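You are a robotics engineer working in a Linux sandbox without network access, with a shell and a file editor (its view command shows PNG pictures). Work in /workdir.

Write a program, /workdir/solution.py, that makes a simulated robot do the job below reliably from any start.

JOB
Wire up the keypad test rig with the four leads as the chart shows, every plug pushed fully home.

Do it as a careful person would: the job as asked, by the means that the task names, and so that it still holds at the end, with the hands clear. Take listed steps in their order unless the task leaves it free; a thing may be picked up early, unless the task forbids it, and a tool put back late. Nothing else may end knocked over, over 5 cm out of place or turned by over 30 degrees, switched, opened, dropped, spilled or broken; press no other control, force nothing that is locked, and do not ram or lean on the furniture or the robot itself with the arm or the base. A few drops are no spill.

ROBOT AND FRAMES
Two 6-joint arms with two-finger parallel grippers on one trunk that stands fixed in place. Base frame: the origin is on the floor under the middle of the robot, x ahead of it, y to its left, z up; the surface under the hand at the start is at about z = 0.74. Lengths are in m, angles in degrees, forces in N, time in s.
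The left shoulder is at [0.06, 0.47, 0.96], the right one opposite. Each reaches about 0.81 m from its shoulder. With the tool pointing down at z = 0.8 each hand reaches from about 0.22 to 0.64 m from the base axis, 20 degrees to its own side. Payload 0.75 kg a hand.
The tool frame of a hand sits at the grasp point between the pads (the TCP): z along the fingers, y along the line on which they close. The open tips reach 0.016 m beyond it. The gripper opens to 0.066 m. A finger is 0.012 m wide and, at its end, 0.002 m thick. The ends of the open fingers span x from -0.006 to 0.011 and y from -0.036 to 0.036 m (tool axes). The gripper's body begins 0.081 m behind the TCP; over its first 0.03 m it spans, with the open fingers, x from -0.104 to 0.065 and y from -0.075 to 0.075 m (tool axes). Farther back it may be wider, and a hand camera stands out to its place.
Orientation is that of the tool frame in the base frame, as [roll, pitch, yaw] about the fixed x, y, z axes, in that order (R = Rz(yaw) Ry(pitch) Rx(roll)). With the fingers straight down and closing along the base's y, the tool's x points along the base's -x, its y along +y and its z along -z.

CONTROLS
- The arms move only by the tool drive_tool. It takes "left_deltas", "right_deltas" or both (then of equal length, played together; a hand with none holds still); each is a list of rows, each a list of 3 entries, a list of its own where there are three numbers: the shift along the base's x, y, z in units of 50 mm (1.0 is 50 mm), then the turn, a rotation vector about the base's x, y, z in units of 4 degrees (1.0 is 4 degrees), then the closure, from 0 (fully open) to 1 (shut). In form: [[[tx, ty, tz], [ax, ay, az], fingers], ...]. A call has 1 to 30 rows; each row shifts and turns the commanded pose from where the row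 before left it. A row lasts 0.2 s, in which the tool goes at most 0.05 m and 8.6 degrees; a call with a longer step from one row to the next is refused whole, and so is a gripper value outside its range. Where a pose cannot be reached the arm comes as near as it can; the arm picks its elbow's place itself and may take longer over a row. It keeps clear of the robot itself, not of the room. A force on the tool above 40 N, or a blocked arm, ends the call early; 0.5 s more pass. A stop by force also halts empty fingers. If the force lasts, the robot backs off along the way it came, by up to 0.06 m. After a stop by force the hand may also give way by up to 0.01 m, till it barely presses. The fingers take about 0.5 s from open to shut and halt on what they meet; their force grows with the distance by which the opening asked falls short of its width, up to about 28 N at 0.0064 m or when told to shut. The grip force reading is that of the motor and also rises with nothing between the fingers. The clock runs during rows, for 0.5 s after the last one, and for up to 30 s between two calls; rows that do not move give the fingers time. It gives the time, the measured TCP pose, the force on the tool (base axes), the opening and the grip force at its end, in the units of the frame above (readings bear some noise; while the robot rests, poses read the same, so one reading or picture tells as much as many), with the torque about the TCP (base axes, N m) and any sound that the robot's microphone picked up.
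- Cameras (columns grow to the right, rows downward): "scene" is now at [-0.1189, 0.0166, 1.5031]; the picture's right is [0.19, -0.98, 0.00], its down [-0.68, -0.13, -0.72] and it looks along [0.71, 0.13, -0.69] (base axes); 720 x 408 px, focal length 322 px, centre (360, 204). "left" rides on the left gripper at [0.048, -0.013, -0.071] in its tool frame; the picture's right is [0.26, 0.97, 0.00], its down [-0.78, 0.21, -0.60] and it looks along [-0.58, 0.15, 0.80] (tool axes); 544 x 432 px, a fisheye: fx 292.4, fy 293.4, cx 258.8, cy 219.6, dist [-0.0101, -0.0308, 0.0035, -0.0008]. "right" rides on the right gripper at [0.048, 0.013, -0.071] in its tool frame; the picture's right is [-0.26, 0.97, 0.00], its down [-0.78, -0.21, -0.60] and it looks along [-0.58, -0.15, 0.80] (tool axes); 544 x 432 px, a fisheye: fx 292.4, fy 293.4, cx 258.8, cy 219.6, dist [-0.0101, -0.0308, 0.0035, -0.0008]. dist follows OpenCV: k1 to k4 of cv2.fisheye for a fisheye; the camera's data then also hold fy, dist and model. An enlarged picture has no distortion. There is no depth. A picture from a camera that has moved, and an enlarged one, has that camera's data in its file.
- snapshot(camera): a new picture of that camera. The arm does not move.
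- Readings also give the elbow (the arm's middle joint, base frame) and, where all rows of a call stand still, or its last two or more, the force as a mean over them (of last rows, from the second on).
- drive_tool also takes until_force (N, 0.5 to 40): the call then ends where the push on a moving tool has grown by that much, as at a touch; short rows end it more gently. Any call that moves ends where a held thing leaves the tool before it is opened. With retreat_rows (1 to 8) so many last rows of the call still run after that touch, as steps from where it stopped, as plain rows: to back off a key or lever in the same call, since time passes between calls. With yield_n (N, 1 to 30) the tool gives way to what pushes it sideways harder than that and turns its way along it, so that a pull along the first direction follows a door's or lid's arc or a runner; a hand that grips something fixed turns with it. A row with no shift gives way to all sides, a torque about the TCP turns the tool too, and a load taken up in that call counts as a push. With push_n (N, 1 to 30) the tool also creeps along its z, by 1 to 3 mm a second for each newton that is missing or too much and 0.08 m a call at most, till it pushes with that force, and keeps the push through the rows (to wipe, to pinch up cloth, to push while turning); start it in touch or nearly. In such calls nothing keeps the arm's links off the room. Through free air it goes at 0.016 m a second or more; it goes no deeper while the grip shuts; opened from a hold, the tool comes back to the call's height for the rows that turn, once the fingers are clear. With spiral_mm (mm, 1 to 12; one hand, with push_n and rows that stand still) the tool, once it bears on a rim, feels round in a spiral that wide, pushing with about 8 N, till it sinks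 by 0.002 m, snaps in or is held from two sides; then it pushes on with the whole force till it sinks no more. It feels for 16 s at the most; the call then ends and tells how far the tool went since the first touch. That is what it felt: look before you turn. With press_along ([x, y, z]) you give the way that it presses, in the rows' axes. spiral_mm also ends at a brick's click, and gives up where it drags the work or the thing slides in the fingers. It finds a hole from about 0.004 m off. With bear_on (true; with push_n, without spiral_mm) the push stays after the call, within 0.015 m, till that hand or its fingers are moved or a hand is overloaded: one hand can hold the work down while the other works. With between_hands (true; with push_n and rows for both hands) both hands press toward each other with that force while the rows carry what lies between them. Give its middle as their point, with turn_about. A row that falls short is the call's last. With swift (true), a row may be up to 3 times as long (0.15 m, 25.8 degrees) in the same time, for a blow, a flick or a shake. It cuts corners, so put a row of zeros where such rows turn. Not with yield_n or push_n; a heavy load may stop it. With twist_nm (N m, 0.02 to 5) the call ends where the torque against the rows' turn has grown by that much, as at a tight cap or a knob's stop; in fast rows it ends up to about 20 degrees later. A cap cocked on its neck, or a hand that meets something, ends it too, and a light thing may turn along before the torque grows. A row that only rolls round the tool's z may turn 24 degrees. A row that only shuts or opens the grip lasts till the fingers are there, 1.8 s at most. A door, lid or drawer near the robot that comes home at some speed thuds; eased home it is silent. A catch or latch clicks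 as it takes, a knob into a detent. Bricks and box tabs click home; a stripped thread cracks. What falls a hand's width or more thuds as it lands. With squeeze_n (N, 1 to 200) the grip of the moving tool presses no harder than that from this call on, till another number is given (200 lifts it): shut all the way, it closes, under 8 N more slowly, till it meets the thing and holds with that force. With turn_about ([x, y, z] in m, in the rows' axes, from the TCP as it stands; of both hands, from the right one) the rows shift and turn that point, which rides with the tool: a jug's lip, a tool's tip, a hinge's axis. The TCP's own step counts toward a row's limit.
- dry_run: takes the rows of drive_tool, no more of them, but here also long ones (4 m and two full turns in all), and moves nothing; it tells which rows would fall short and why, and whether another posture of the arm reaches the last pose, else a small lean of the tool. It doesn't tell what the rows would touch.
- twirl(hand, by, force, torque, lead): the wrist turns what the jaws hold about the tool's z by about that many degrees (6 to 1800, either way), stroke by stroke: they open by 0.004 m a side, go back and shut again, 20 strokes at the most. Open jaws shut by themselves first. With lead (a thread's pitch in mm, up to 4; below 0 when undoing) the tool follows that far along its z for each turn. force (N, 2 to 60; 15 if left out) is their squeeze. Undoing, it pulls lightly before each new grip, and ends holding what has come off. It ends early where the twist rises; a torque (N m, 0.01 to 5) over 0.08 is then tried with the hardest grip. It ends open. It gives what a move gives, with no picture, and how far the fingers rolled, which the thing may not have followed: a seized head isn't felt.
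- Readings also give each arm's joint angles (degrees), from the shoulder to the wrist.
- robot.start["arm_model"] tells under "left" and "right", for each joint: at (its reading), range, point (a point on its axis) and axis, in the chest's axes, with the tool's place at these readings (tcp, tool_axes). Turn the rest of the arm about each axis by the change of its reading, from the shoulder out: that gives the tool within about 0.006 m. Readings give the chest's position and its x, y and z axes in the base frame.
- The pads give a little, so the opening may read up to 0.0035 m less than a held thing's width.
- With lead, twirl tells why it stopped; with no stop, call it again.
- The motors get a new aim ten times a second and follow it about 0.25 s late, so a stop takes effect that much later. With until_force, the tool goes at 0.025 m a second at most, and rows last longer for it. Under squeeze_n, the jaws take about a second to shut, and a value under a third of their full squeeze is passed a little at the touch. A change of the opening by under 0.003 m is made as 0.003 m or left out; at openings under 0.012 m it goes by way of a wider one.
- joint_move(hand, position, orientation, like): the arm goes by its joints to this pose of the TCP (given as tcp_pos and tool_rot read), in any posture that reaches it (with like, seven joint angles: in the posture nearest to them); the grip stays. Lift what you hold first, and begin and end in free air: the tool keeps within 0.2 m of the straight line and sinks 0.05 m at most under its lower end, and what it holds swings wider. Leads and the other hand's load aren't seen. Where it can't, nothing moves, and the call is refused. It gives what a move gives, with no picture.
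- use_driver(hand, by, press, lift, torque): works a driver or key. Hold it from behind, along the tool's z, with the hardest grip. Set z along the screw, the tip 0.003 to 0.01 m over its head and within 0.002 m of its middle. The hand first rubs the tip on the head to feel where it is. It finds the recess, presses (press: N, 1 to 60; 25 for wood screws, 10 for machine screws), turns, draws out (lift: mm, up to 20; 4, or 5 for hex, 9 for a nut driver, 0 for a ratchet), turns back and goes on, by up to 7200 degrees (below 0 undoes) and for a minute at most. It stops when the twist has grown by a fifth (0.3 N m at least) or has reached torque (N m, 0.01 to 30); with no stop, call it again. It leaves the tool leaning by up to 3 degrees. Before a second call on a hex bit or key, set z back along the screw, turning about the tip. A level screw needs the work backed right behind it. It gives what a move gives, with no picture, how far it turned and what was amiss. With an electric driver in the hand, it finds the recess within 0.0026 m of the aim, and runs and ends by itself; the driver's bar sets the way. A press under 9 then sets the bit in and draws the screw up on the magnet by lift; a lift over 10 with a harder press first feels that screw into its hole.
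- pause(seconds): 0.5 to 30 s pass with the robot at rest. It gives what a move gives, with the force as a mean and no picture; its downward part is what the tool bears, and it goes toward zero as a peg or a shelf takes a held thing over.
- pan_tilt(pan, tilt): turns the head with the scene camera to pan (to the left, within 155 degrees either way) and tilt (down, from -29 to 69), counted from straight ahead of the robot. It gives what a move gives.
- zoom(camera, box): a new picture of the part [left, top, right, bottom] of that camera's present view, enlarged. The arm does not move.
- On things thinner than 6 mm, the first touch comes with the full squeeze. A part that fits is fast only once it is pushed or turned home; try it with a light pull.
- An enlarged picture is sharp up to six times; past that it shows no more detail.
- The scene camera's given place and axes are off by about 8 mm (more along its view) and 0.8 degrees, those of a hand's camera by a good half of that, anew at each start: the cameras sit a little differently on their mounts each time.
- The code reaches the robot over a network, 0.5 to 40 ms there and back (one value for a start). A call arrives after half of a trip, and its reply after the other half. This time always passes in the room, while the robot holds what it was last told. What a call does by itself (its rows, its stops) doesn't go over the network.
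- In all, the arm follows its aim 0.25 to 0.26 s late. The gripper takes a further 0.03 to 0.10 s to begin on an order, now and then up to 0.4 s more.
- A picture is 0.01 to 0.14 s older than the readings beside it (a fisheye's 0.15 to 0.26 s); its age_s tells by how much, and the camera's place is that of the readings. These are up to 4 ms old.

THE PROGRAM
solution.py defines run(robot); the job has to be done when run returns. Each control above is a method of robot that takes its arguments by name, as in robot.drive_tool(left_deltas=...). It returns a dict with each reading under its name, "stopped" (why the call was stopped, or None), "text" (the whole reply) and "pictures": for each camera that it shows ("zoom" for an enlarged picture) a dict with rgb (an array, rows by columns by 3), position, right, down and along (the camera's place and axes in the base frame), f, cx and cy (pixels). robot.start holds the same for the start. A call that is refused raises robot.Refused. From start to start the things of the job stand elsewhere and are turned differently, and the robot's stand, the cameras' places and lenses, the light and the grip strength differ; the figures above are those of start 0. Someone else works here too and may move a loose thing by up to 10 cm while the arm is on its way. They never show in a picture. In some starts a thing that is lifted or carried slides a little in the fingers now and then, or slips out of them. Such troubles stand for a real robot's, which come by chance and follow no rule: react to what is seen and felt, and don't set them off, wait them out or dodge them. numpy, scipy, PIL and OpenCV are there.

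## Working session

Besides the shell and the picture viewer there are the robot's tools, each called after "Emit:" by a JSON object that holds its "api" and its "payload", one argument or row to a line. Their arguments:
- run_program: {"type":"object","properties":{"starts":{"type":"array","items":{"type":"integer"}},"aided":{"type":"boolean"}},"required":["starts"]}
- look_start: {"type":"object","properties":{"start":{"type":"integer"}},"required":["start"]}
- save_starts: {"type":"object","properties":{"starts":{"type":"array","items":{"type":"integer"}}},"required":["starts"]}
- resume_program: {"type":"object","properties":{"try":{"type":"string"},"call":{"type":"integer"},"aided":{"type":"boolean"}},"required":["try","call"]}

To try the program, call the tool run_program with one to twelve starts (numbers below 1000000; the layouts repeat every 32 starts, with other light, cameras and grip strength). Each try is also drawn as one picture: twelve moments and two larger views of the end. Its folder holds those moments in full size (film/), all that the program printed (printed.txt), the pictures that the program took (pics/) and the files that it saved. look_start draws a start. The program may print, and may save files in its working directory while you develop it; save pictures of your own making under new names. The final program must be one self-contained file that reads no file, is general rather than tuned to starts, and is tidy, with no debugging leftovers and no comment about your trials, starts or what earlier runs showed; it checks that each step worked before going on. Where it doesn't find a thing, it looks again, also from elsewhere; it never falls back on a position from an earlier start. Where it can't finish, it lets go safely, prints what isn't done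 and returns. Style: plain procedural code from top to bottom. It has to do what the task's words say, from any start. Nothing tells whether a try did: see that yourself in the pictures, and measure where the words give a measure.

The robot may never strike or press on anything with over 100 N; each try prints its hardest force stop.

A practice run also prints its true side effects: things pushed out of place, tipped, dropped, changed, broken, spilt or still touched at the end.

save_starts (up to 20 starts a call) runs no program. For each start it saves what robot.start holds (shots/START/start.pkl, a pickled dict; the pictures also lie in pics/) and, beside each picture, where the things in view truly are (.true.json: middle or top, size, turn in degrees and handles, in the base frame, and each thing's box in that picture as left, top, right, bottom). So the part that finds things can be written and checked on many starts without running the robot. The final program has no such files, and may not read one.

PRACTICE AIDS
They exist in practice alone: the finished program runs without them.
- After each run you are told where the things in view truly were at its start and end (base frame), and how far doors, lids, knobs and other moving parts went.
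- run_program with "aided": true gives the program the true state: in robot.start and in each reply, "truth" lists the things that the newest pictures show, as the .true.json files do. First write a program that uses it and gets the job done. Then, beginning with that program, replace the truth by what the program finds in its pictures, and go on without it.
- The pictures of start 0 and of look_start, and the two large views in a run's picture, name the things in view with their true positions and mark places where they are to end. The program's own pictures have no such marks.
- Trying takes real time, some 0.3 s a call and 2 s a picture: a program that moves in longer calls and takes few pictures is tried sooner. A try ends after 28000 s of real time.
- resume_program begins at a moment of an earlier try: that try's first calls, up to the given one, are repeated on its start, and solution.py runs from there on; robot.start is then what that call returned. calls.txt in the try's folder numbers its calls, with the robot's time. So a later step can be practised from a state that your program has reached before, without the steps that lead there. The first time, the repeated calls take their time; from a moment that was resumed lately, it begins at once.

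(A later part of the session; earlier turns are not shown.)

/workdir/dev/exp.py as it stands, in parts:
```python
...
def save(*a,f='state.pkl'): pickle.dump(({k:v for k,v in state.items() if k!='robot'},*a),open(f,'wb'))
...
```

View /tmp/a.png

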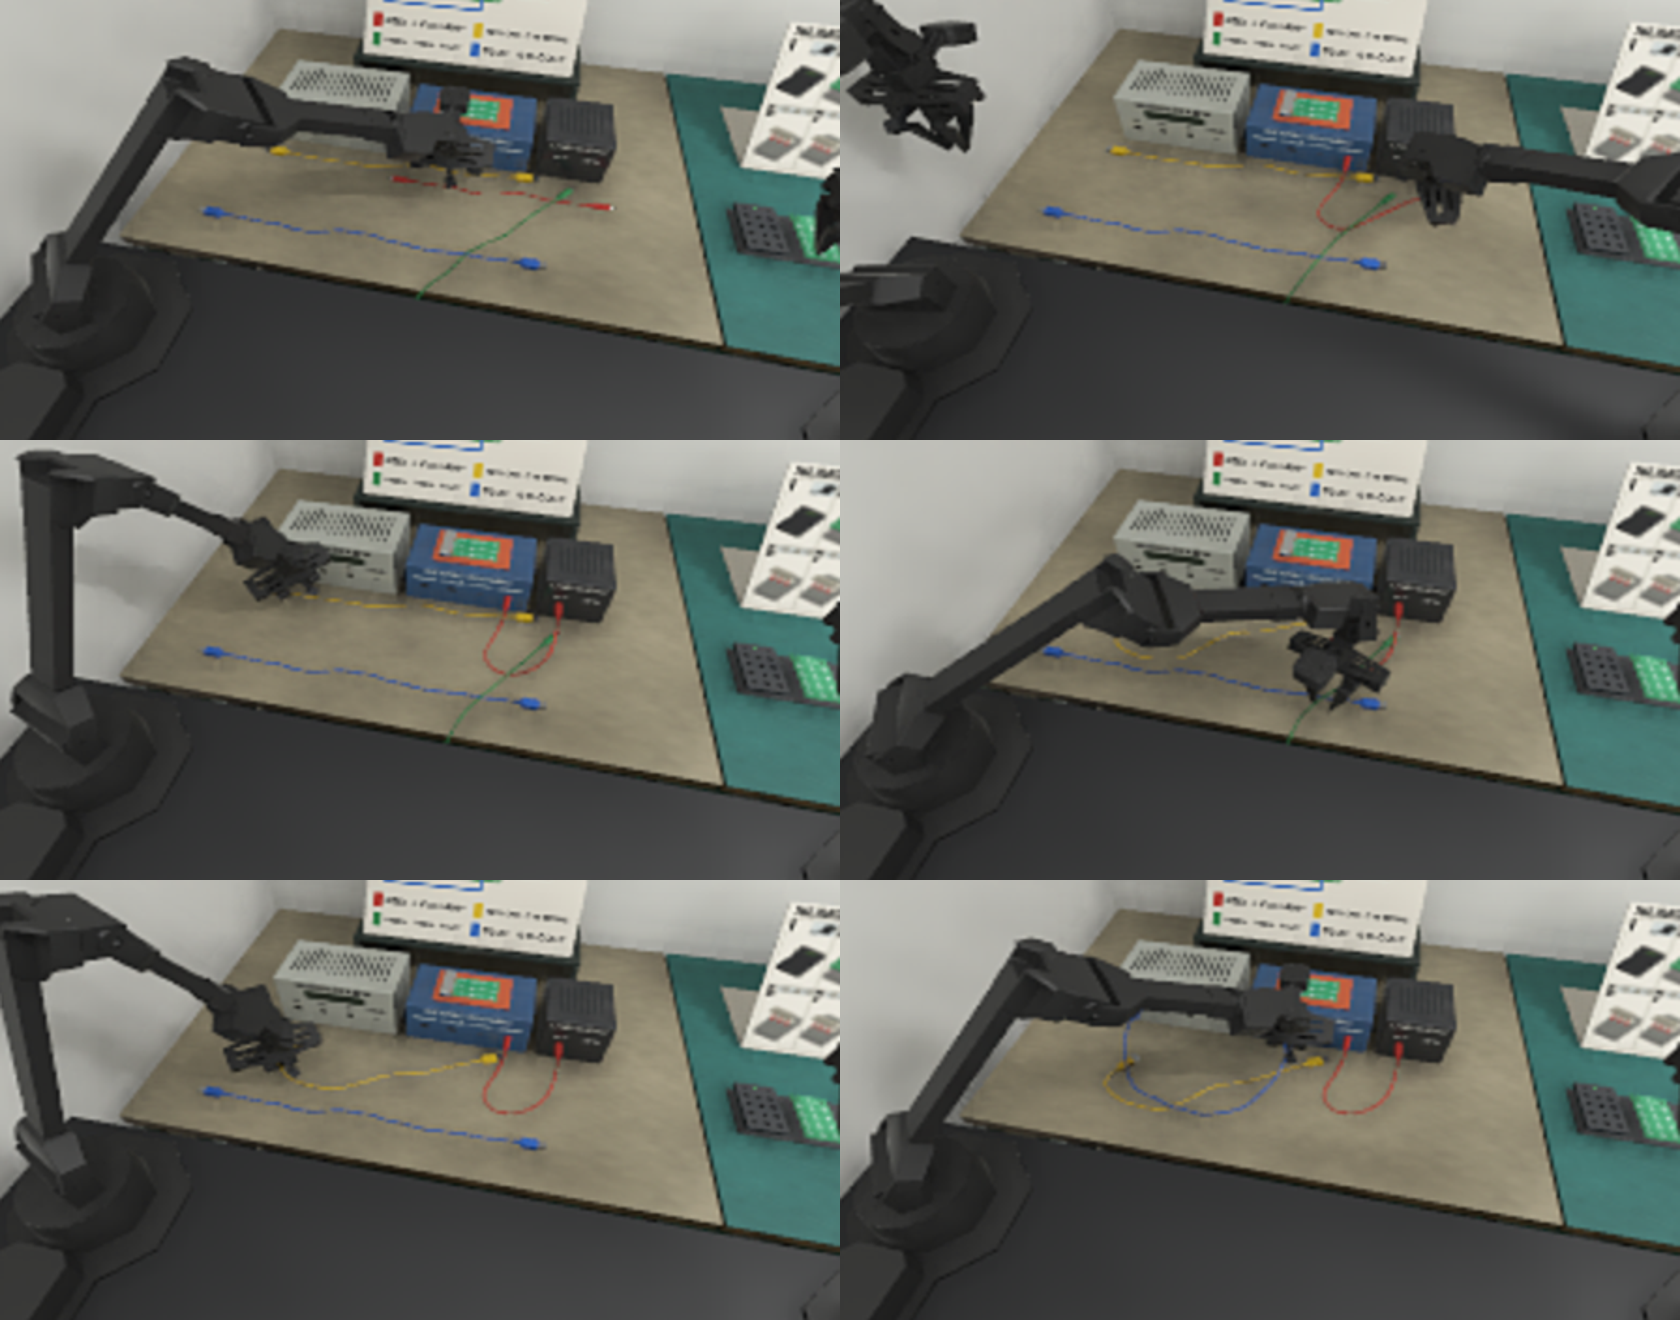

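```bash
cd /workdir; python -c "
from PIL import Image
fs=['241','243','248','250','255','262','269','276','278','283','285','290']
ims=[Image.open(f'runs/080_start19/pics/{f}_zoom.png') for f in fs]
print([i.size for i in ims])
m=Image.new('RGB',(1800,1200))
from PIL import ImageDraw
for k,i in enumerate(ims):
    i=i.copy(); i.thumbnail((450,400)); ImageDraw.Draw(i).text((4,4),fs[k],fill=(255,0,255)); m.paste(i,((k%4)*450,(k//4)*400))
m.save('/tmp/a.png')"; sed -n 1,420p solution.py
```

```text
[(720, 408), (720, 408), (544, 544), (544, 544), (544, 544), (544, 544), (544, 544), (720, 408), (720, 408), (544, 544), (544, 544), (544, 544)]
"""Wires up the keypad test rig as its chart shows.

The head's camera finds the boxes, reads the chart and maps the leads on the bench. One step at a time a hand then
takes a plug to its socket and pushes it in till it snaps, or first tugs a lead by its cable to where its plug lies
free. After each step the head's camera checks all seated plugs.
"""
import contextlib
import functools
import itertools

import cv2
import numpy as np
from scipy.optimize import least_squares
from scipy.spatial.transform import Rotation
from scipy.stats import theilslopes

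TABLE_Z = 0.74
UP = np.array([0.0, 0.0, 1.0])
# Log chroma (red-green, blue-yellow) of each lead against the bench top.
HUES = {"red": (0.78, -0.34), "yellow": (0.11, -0.95), "green": (-0.56, 0.04), "blue": (-0.52, 0.96)}
# Plug frame: origin in the front of the body, x toward the tip, y across, z up.
PLUGS = {
    "red": dict(flat=False, half=(0.006, 0.006), pin=0.010, cable=0.32, sway=(0, 0.4), play=0.0007),
    "green": dict(flat=False, half=(0.006, 0.006), pin=0.014, cable=0.43, sway=(1, 1), play=0.0004),
    "yellow": dict(flat=True, half=(0.008, 0.0065), pin=0.013, cable=0.43, sway=(1, 1), play=0.00085),
    "blue": dict(flat=True, half=(0.008, 0.0065), pin=0.013, cable=0.5, sway=(1, 1), play=0.00085),
}
BODY, SLEEVE = 0.028, 0.010


def turn(vector):
    return Rotation.from_rotvec(vector).as_matrix()


def turn_vector(matrix):
    return Rotation.from_matrix(matrix).as_rotvec()


def frame(rotation, origin):
    pose = np.eye(4)
    pose[:3, :3], pose[:3, 3] = rotation, origin
    return pose


def apply(pose, points):
    return np.asarray(points, float) @ pose[:3, :3].T + pose[:3, 3]


def inverse(pose):
    return frame(pose[:3, :3].T, -pose[:3, :3].T @ pose[:3, 3])


def nudged(pose, step):
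    """The pose turned by step[:3] and shifted by step[3:] in its own axes."""
    return pose @ frame(turn(step[:3]), step[3:])


def camera_pose(picture):
    axes = np.column_stack([picture["right"], picture["down"], picture["along"]])
    u, _, vt = np.linalg.svd(axes)
    return frame(u @ vt, picture["position"])


def project(picture, points):
    """Pixels of points that are given in the camera's axes."""
    points = np.asarray(points, float)
    x, y, z = points[..., 0], points[..., 1], points[..., 2]
    if picture.get("model") == "fisheye":
        side = np.maximum(np.hypot(x, y), 1e-9)
        angle = np.arctan2(side, z)
        scale = angle * np.polyval([*picture["dist"][::-1], 1.0], np.minimum(angle, 1.3) ** 2) / side
    else:
        scale = 1.0 / np.maximum(z, 1e-4)
    return np.stack([picture["cx"] - 0.5 + picture["f"] * x * scale,
                     picture["cy"] - 0.5 + picture.get("fy", picture["f"]) * y * scale], -1)


def sample(image, pixels):
    pixels = np.clip(pixels, -100, 5000).astype(np.float32)
    return cv2.remap(image, pixels[..., 0], pixels[..., 1], cv2.INTER_LINEAR)


def chroma(rgb, bench):
    level = np.log((np.asarray(rgb, np.float32) + 8) / (np.float32(bench) + 8))
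    return np.stack([level[..., 0] - level[..., 1], level[..., 2] - (level[..., 0] + level[..., 1]) / 2], -1)


def colour_score(rgb, bench, colour):
    """About 1 on a lead of this colour, 0 or less on everything else."""
    hue = np.float32(HUES[colour])
    seen = chroma(rgb, bench)
    along = seen @ hue / (hue @ hue)
    across = np.abs(seen @ np.float32([hue[1], -hue[0]])) / (hue @ hue)
    return np.clip(along - 1.5 * np.maximum(across - 0.15 * np.maximum(along, 0) - 0.08, 0), 0, 1)


def pixel_ray(picture, u, v):
    """Direction of a pixel of an undistorted picture, in the camera's axes."""
    ray = np.array([(u + 0.5 - picture["cx"]) / picture["f"], (v + 0.5 - picture["cy"]) / picture["f"], 1.0])
    return ray / np.linalg.norm(ray)


def ring(x, radius, count=32):
    angle = np.arange(count) * 2 * np.pi / count
    return np.stack([np.full(count, x), radius * np.cos(angle), radius * np.sin(angle)], -1)


def plug_shape(colour):
    """Convex parts of a plug: those whose outline counts (body, sleeve) and those that hide it (cable)."""
    half = PLUGS[colour]["half"]
    if PLUGS[colour]["flat"]:
        rounding = 0.0016
        ball = np.array([[x, y, z] for x in range(3) for y in range(3) for z in range(3) if x + y + z], float)
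        corner = np.array([BODY / 2, *half]) + rounding * (ball / np.linalg.norm(ball, axis=1, keepdims=True) - 1)
        body = np.vstack([corner * [a, b, c] for a in (-1, 1) for b in (-1, 1) for c in (-1, 1)]) - [BODY / 2, 0, 0]
    else:
        body = np.vstack([ring(0, half[0] - 0.0002), ring(-0.0002, half[0]),
                          ring(0.0005 - BODY, half[0]), ring(-BODY, half[0] - 0.0005)])
    end = -BODY - SLEEVE
    sleeve = np.vstack([ring(-BODY, 0.00385), ring(end, 0.003)])
    return [body, sleeve], [np.vstack([ring(end, 0.0024), ring(end - 0.01, 0.004)])]


def finger_slice(gap, side, back):
    """The corners, in the tool frame, of a cut through a finger this far behind its end."""
    return [[x, side * (gap / 2 + y), 0.016 - back] for x in (-0.00295 - 0.342 * back, 0.00707 + 0.193 * back)
            for y in (0.095 * back, 0.00168 + 0.461 * back)]


def finger_shape(gap):
    """Convex parts of the fingers in the tool frame: their ends, and what lies behind these."""
    return [[np.array(finger_slice(gap, side, a) + finger_slice(gap, side, b)) for side in (-1, 1)]
            for a, b in ((0.0, 0.025), (0.022, 0.068))]


def outline(picture, shape, pose, spacing):
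    """Points of a shape that lie on its outline in the picture, and the outward normals there."""
    parts = shape[0] + shape[1]
    pixels = [project(picture, apply(pose, part)).astype(np.float32) for part in parts]
    hulls = [cv2.convexHull(p, returnPoints=False).ravel() for p in pixels]
    points, normals = [], []
    for k in range(len(shape[0])):
        corners, flat = parts[k][hulls[k]], pixels[k][hulls[k]]
        edges = np.roll(flat, -1, 0) - flat
        lengths = np.linalg.norm(edges, axis=1) + 1e-6
        ends = np.cumsum(lengths)
        for s in np.arange(0, min(ends[-1], 600 * spacing), spacing):
            i = np.searchsorted(ends, s)
            share = 1 - (ends[i] - s) / lengths[i]
            at = tuple(float(v) for v in flat[i] + share * edges[i])
            if all(cv2.pointPolygonTest(pixels[j][hulls[j]], at, True) < -spacing / 2
                   for j in range(len(parts)) if j != k):
                points.append(corners[i] + share * (corners[(i + 1) % len(corners)] - corners[i]))
                normals.append(np.array([edges[i][1], -edges[i][0]]) / lengths[i])
    return np.reshape(points, (-1, 3)), np.reshape(normals, (-1, 2))


def find_edges(rgb, score, pixels, normals, reach):
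    """Along each normal, where the score drops; and whether it does so clearly."""
    steps = np.arange(-reach - 4, reach + 5)
    lines = pixels[:, None] + steps[None, :, None] * normals[:, None]
    drop = cv2.filter2D(sample(score, lines), -1, np.float32([[1, 1, 1, 1, 0, -1, -1, -1, -1]]) / 4)
    best = (drop[:, 4:-4] * (1 - 0.3 * np.abs(steps[4:-4]) / reach)).argmax(1) + 4
    change = np.linalg.norm(np.gradient(sample(rgb, lines), axis=1), axis=2)
    weight = change ** 3 * (np.abs(np.arange(len(steps)) - best[:, None]) <= 3) + 1e-9
    found = pixels + ((weight * steps).sum(1) / weight.sum(1))[:, None] * normals
    inside = (found > 4).all(1) & (found < np.array(rgb.shape[1::-1]) - 5).all(1)
    return found, (drop[np.arange(len(pixels)), best] > 0.25) & inside


def fit_shape(picture, score, shape, guess, sigma, reaches=(0.003, 0.0015, 0.0008, 0.0005)):
    """Pose of a shape in the camera from its outline, and the share of the outline that fits."""
    rgb = cv2.GaussianBlur(picture["rgb"].astype(np.float32), (0, 0), 0.8)
    score = cv2.GaussianBlur(score, (0, 0), 0.8)
    step, share = np.zeros(6), 0.0
    per_metre = picture["f"] / np.linalg.norm(guess[:3, 3])
    for reach in reaches:
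        pose = nudged(guess, step)
        points, normals = outline(picture, shape, pose, max(2.0, 0.0005 * per_metre))
        if len(points) < 12:
            return guess, 0.0
        found, clear = find_edges(rgb, score, project(picture, apply(pose, points)), normals,
                                  max(2, int(reach * per_metre)))
        if clear.sum() < 10:
            return guess, 0.0

        def miss(trial):
            return ((project(picture, apply(nudged(guess, trial), points)) - found) * normals).sum(1)[clear] / per_metre

        soft = max(reach / 4, 0.00012)

        def costs(trial):
            misses = miss(trial) / soft
            return np.r_[np.sign(misses) * np.sqrt(np.log1p(misses ** 2)) * soft / 0.0003, trial / sigma]

        step = least_squares(costs, step, x_scale=[0.05] * 3 + [0.001] * 3).x
        share = (np.abs(miss(step)) < max(0.0004, 1.2 / per_metre)).sum() / len(points)
    return nudged(guess, step), share


def silhouette(picture, parts, pose):
    mask = np.zeros(picture["rgb"].shape[:2], np.uint8)
    for part in parts:
        hull = cv2.convexHull(np.clip(project(picture, apply(pose, part)), -2000, 3000).astype(np.float32))
        cv2.fillConvexPoly(mask, np.round(hull).astype(np.int32), 1)
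    return mask


def spot_shape(picture, score, shape, guess):
    """The guess swung about the camera to where the score shows the shape best, and how well it does."""
    filled, hidden = [silhouette(picture, parts, guess)[::2, ::2] for parts in shape]
    if filled.sum() < 20:
        return guess, 0.0
    margin = max(2, int(0.0015 * picture["f"] / np.linalg.norm(guess[:3, 3])))
    around = cv2.dilate(filled, cv2.getStructuringElement(cv2.MORPH_ELLIPSE, (2 * margin + 1,) * 2)) > (filled | hidden)
    x, y, w, h = cv2.boundingRect(filled | around)
    kernel = (filled / filled.sum() - 0.7 * around / around.sum())[y:y + h, x:x + w].astype(np.float32)
    match = cv2.filter2D(np.clip(score[::2, ::2] / 0.6, 0, 1), -1, kernel, borderType=cv2.BORDER_CONSTANT)
    _, best, _, at = cv2.minMaxLoc(match)
    swing = np.cross(pixel_ray(picture, 2 * (x + w // 2), 2 * (y + h // 2)), pixel_ray(picture, 2 * at[0], 2 * at[1]))
    return frame(guess[:3, :3], turn(swing) @ guess[:3, 3]), best


# Rig frame: origin on the fixture's front, midway along its row of sockets; x into the boxes, z up.
SOCKET_HEIGHT = 0.045
SOCKETS = {"A": 0.328, "B": 0.276, "C": 0.224, "TRIG": 0.172, "ROWS": 0.078, "COLS": 0.026,
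           "START": -0.026, "LAMP": -0.078, "5 V": -0.169, "12 V": -0.221}
SOCKET_RADIUS = {"TRIG": 0.0022, "START": 0.0022, "LAMP": 0.0034, "5 V": 0.0034, "12 V": 0.0034}
# Middle, width, top, paint, ink, and the print (text, left, right, top, bottom in mm from the middle).
BOXES = [
    (0.250, 0.230, 0.079, (155, 158, 150), (35, 35, 33),
     [("MATRIX", -70.2, -5, 73.2, 60.8), ("TESTER", 0.4, 70.1, 73.2, 60.8), ("", -57.5, 57.5, 54.4, 34.1),
      ("A", -83, -73, 27.5, 16.6), ("B", -30.7, -20.8, 27.5, 16.6), ("C", 21, 30.8, 27.5, 16.6),
      ("TRIG", 60.2, 95.3, 27.5, 16.6)]),
    (0.0, 0.230, 0.056, (45, 78, 120), (200, 200, 195),
     [("KEYPAD", -77.9, -5.3, 49, 35.6), ("FIXTURE", 1.6, 78.2, 49, 35.6), ("ROWS", -98.7, -56.7, 27.3, 16.7),
      ("COLS", -46.3, -5.3, 27.5, 16.5), ("START", 5.1, 47.6, 27.1, 17.1), ("LAMP", 57.5, 99.4, 27.5, 16.5)]),
    (-0.195, 0.120, 0.067, (52, 52, 54), (200, 200, 195),
     [("LAMP", -49.2, -10.1, 57.4, 46.5), ("SUPPLY", -5.7, 49.2, 57.4, 46.5), ("5", -37.3, -29.4, 27.5, 16.3),
      ("V", -24.9, -14.6, 27.5, 16.3), ("12", 11.1, 27.4, 27.5, 16.1), ("V", 31.9, 42.2, 27.5, 16.1)]),
]
BOX_DEPTH = 0.13
TEXEL = 0.0005
FACE_CORNER = np.array([0.415, 0.125])
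FACE_SIZE = (420, 1440)
# Places of the sockets on the chart, in widths of its blue panel from that panel's middle.
CHART_DOTS = [-1.445, -1.22, -0.99, -0.76, -0.342, -0.116, 0.116, 0.342, 0.74, 0.973]


def texel(y, z):
    return (FACE_CORNER - [y, z]) / TEXEL


def face_point(texels):
    texels = np.asarray(texels, float)
    return np.concatenate([np.zeros_like(texels[..., :1]), FACE_CORNER - texels * TEXEL], -1)


def face_view(picture, rig):
    """The picture as it falls on the plane of the box fronts; rig is the rig's pose in the camera."""
    rows, columns = np.mgrid[:FACE_SIZE[0], :FACE_SIZE[1]]
    return sample(picture["rgb"], project(picture, apply(rig, face_point(np.stack([columns, rows], -1)))))


def detail(rgb, blur=1.0):
    grey = np.log(cv2.cvtColor(rgb, cv2.COLOR_RGB2GRAY).astype(np.float32) + 25)
    return cv2.GaussianBlur(grey, (0, 0), blur) - cv2.GaussianBlur(grey, (0, 0), 6)


def sketch_faces():
    """A drawing of the three box fronts, and the patches (column, row, half width, half height) with print."""
    fine = 4
    image = np.full((FACE_SIZE[0] * fine, FACE_SIZE[1] * fine, 3), (120, 115, 98), np.uint8)
    patches = []

    def at(y, z):
        return tuple(int(v) for v in np.round((texel(y, z) + 0.5) * fine))

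    for middle, width, lid, paint, ink, words in BOXES:
        cv2.rectangle(image, at(middle + width / 2, lid), at(middle - width / 2, -SOCKET_HEIGHT), paint, -1)
        for text, left, right, top, bottom in words:
            (u0, v0), (u1, v1) = at(middle - left / 1000, top / 1000), at(middle - right / 1000, bottom / 1000)
            glyphs = np.zeros((160, 700), np.uint8) if text else np.ones((1, 1), np.uint8)
            if text:
                cv2.putText(glyphs, text, (20, 120), cv2.FONT_HERSHEY_SIMPLEX, 4, 1, 15)
            x, y, w, h = cv2.boundingRect(glyphs)
            image[v0:v1, u0:u1][cv2.resize(glyphs[y:y + h, x:x + w], (u1 - u0, v1 - v0)) > 0] = ink
            patches.append(np.array([u0 + u1, v0 + v1, u1 - u0 + 8 * fine, v1 - v0 + 8 * fine]) // (2 * fine))
    for name, y in SOCKETS.items():
        for rim, paint in ((0.0007, (150, 150, 145)), (0.0, (35, 33, 28))):
            if name in SOCKET_RADIUS:
                cv2.circle(image, at(y, 0), round((SOCKET_RADIUS[name] + rim) / TEXEL * fine), paint, -1)
            else:
                cv2.rectangle(image, at(y + 0.0064 + rim, 0.0044 + rim), at(y - 0.0064 - rim, -0.0044 - rim), paint, -1)
        patches.append(np.array([*np.round(texel(y, 0)), *((12, 12) if name in SOCKET_RADIUS else (19, 15))], int))
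    return cv2.resize(image, FACE_SIZE[::-1], interpolation=cv2.INTER_AREA), np.array(patches)


def likeness(seen, known, patch, reach):
    """How well a patch of the known face fits the seen one, for each shift up to reach texels."""
    u, v, w, h = patch
    window = cv2.getRectSubPix(seen, (int(2 * (w + reach) + 1), int(2 * (h + reach) + 1)), (float(u), float(v)))
    window = window + np.random.default_rng(0).normal(0, 0.002, window.shape).astype(np.float32)
    return cv2.matchTemplate(window, known[v - h:v + h + 1, u - w:u + w + 1], cv2.TM_CCOEFF_NORMED)


def peak(scores):
    """Height of the highest point and its offset from the middle; height 0 if it lies on the border."""
    _, best, _, (u, v) = cv2.minMaxLoc(scores)
    if not (0 < u < scores.shape[1] - 1 and 0 < v < scores.shape[0] - 1):
        return 0.0, np.zeros(2)
    fraction = [0.5 * (a - b) / min(a - 2 * best + b, -1e-9)
                for a, b in ((scores[v, u - 1], scores[v, u + 1]), (scores[v - 1, u], scores[v + 1, u]))]
    return best, np.array([u, v]) + fraction - (np.array(scores.shape[::-1]) - 1) / 2


def match_face(picture, rig, known, patches, reach, least, blur):
    """Points of the rig that the picture shows, with their pixels."""
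    height, width = picture["rgb"].shape[:2]
    pixels = project(picture, apply(rig, face_point(patches[:, :2])))
    patches = patches[((pixels > 0) & (pixels < [width, height])).all(1)]
    seen = detail(face_view(picture, rig), blur)
    maps = [likeness(seen, known, patch, reach) for patch in patches]
    if reach > 20 and maps:
        votes = sum(cv2.dilate(np.maximum(m - 0.5, 0) ** 2, np.ones((7, 7))) for m in maps)
        u, v = cv2.minMaxLoc(cv2.GaussianBlur(votes, (0, 0), 3))[3]
        near = np.hypot(*(np.mgrid[:2 * reach + 1, :2 * reach + 1] - np.array([v, u])[:, None, None])) < 12
        maps = [m - np.float32(0.5) * ~near for m in maps]
    peaks = [peak(m) for m in maps]
    found = [(patch[:2], patch[:2] + shift) for patch, (best, shift) in zip(patches, peaks) if best > least]
    found = np.reshape(found, (-1, 2, 2))
    return face_point(found[:, 0]), project(picture, apply(rig, face_point(found[:, 1])))


def fit_faces(pictures, guess, sigma, known, patches, reaches, least, blur=1.0):
    """Pose of the rig in a camera from the print on the box fronts, and the rig's points that agree with it."""
    step = np.zeros(6)

    def pose(trial):
        return frame(turn(trial[:3]), trial[3:]) @ guess

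    for reach in reaches:
        matches = [match_face(picture, pose(step), known, patches, reach, least, blur) for picture in pictures]
        points = np.vstack([m[0] for m in matches])
        if len(points) < 3:
            return guess, points[:0]

        def miss(trial):
            return np.vstack([(project(picture, apply(pose(trial), p)) - pixels) / picture["f"]
                              * np.linalg.norm(apply(guess, p), axis=1, keepdims=True)
                              for picture, (p, pixels) in zip(pictures, matches)])

        soft = 0.0002 + 0.00004 * reach

        def costs(trial):
            misses = miss(trial).ravel() / soft
            return np.r_[np.sign(misses) * np.sqrt(np.log1p(misses ** 2)) * 1.5, trial / sigma]

        step = least_squares(costs, step, x_scale=[0.02] * 3 + [0.002] * 3).x
    return pose(step), points[np.linalg.norm(miss(step), axis=1) < 0.0008]


def spot_rig(picture, sketch):
    """Rough place of the rig in the base frame from a wide picture, and how well it fits."""
    (u0, v0), (u1, v1) = texel(0.375, 0.08).astype(int), texel(-0.265, -0.05).astype(int)
    shrink = 6
    drawing = cv2.resize(sketch[v0:v1, u0:u1], None, fx=1 / shrink, fy=1 / shrink, interpolation=cv2.INTER_AREA)
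    camera = camera_pose(picture)
    best, place = 0.0, None
    for x in np.arange(0.34, 0.72, 0.02):
        rows, columns = np.mgrid[-12:drawing.shape[0] + 12, :480] * TEXEL * shrink
        top = TABLE_Z + SOCKET_HEIGHT + face_point([u0, v0])[2]
        plane = np.stack([np.full(rows.shape, x), 0.8 - columns, top - rows], -1)
        view = sample(picture["rgb"], project(picture, apply(inverse(camera), plane)))
        _, score, _, (u, v) = cv2.minMaxLoc(cv2.matchTemplate(view, drawing, cv2.TM_CCOEFF_NORMED))
        if score > best:
            ray = plane[v, u] - face_point([u0, v0]) - camera[:3, 3]
            best, place = score, camera[:3, 3] + ray * (TABLE_Z + SOCKET_HEIGHT - camera[2, 3]) / ray[2]
    return place, best


def chart_wiring(picture, rig):
    """The two sockets that the chart joins with each colour, or None if it can't be read."""
    rows, columns = np.mgrid[-200:100, -300:300] * 0.001
    plane = np.stack([0.28 - 0.26 * rows, 0.04 - columns, 0.21 - 0.97 * rows], -1)
    view = sample(picture["rgb"], project(picture, apply(rig, plane)))
    paper = np.percentile(view[200:260, 200:400].reshape(-1, 3), 70, axis=0) * [1.02, 1.0, 0.88]
    blue = (colour_score(view, paper, "blue") > 0.4).astype(np.uint8)
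    blue = cv2.morphologyEx(cv2.morphologyEx(blue, cv2.MORPH_CLOSE, np.ones((5, 5))), cv2.MORPH_OPEN, np.ones((9, 9)))
    count, _, stats, _ = cv2.connectedComponentsWithStats(blue)
    if count < 2:
        return None
    x, y, w, h, _ = stats[1 + stats[1:, 4].argmax()]
    wiring = {colour: [] for colour in HUES}
    for name, dot in zip(SOCKETS, CHART_DOTS):
        stub = cv2.getRectSubPix(view, (21, 9), (float(x + w * (0.5 + dot)), float(y + h + 0.06 * w)))
        scores = {colour: np.median(colour_score(stub, paper, colour).max(1)) for colour in HUES}
        colour = max(scores, key=scores.get)
        if scores[colour] > 0.4 and PLUGS[colour]["flat"] != (name in SOCKET_RADIUS):
            wiring[colour].append(name)
    return wiring if all(len(ends) == 2 for ends in wiring.values()) else None


# The map of the bench has a cell for each mm: rows run back from the box fronts, columns from left to right.
MAP_CORNER = np.array([0.0, 0.53])
MAP_SIZE = (345, 950)
CELL = 0.001


def map_cell(points):
    """Column and row of points of the rig frame."""
    return ((MAP_CORNER - np.asarray(points)[..., :2]) / CELL)[..., ::-1]


def map_point(column, row):
    """The point of the rig frame, at half a plug's height over the bench, that a cell shows."""
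    return np.stack([MAP_CORNER[0] - row * CELL, MAP_CORNER[1] - column * CELL, 0 * row + 0.008 - SOCKET_HEIGHT], -1)


def bench_map(pictures, rig):
```

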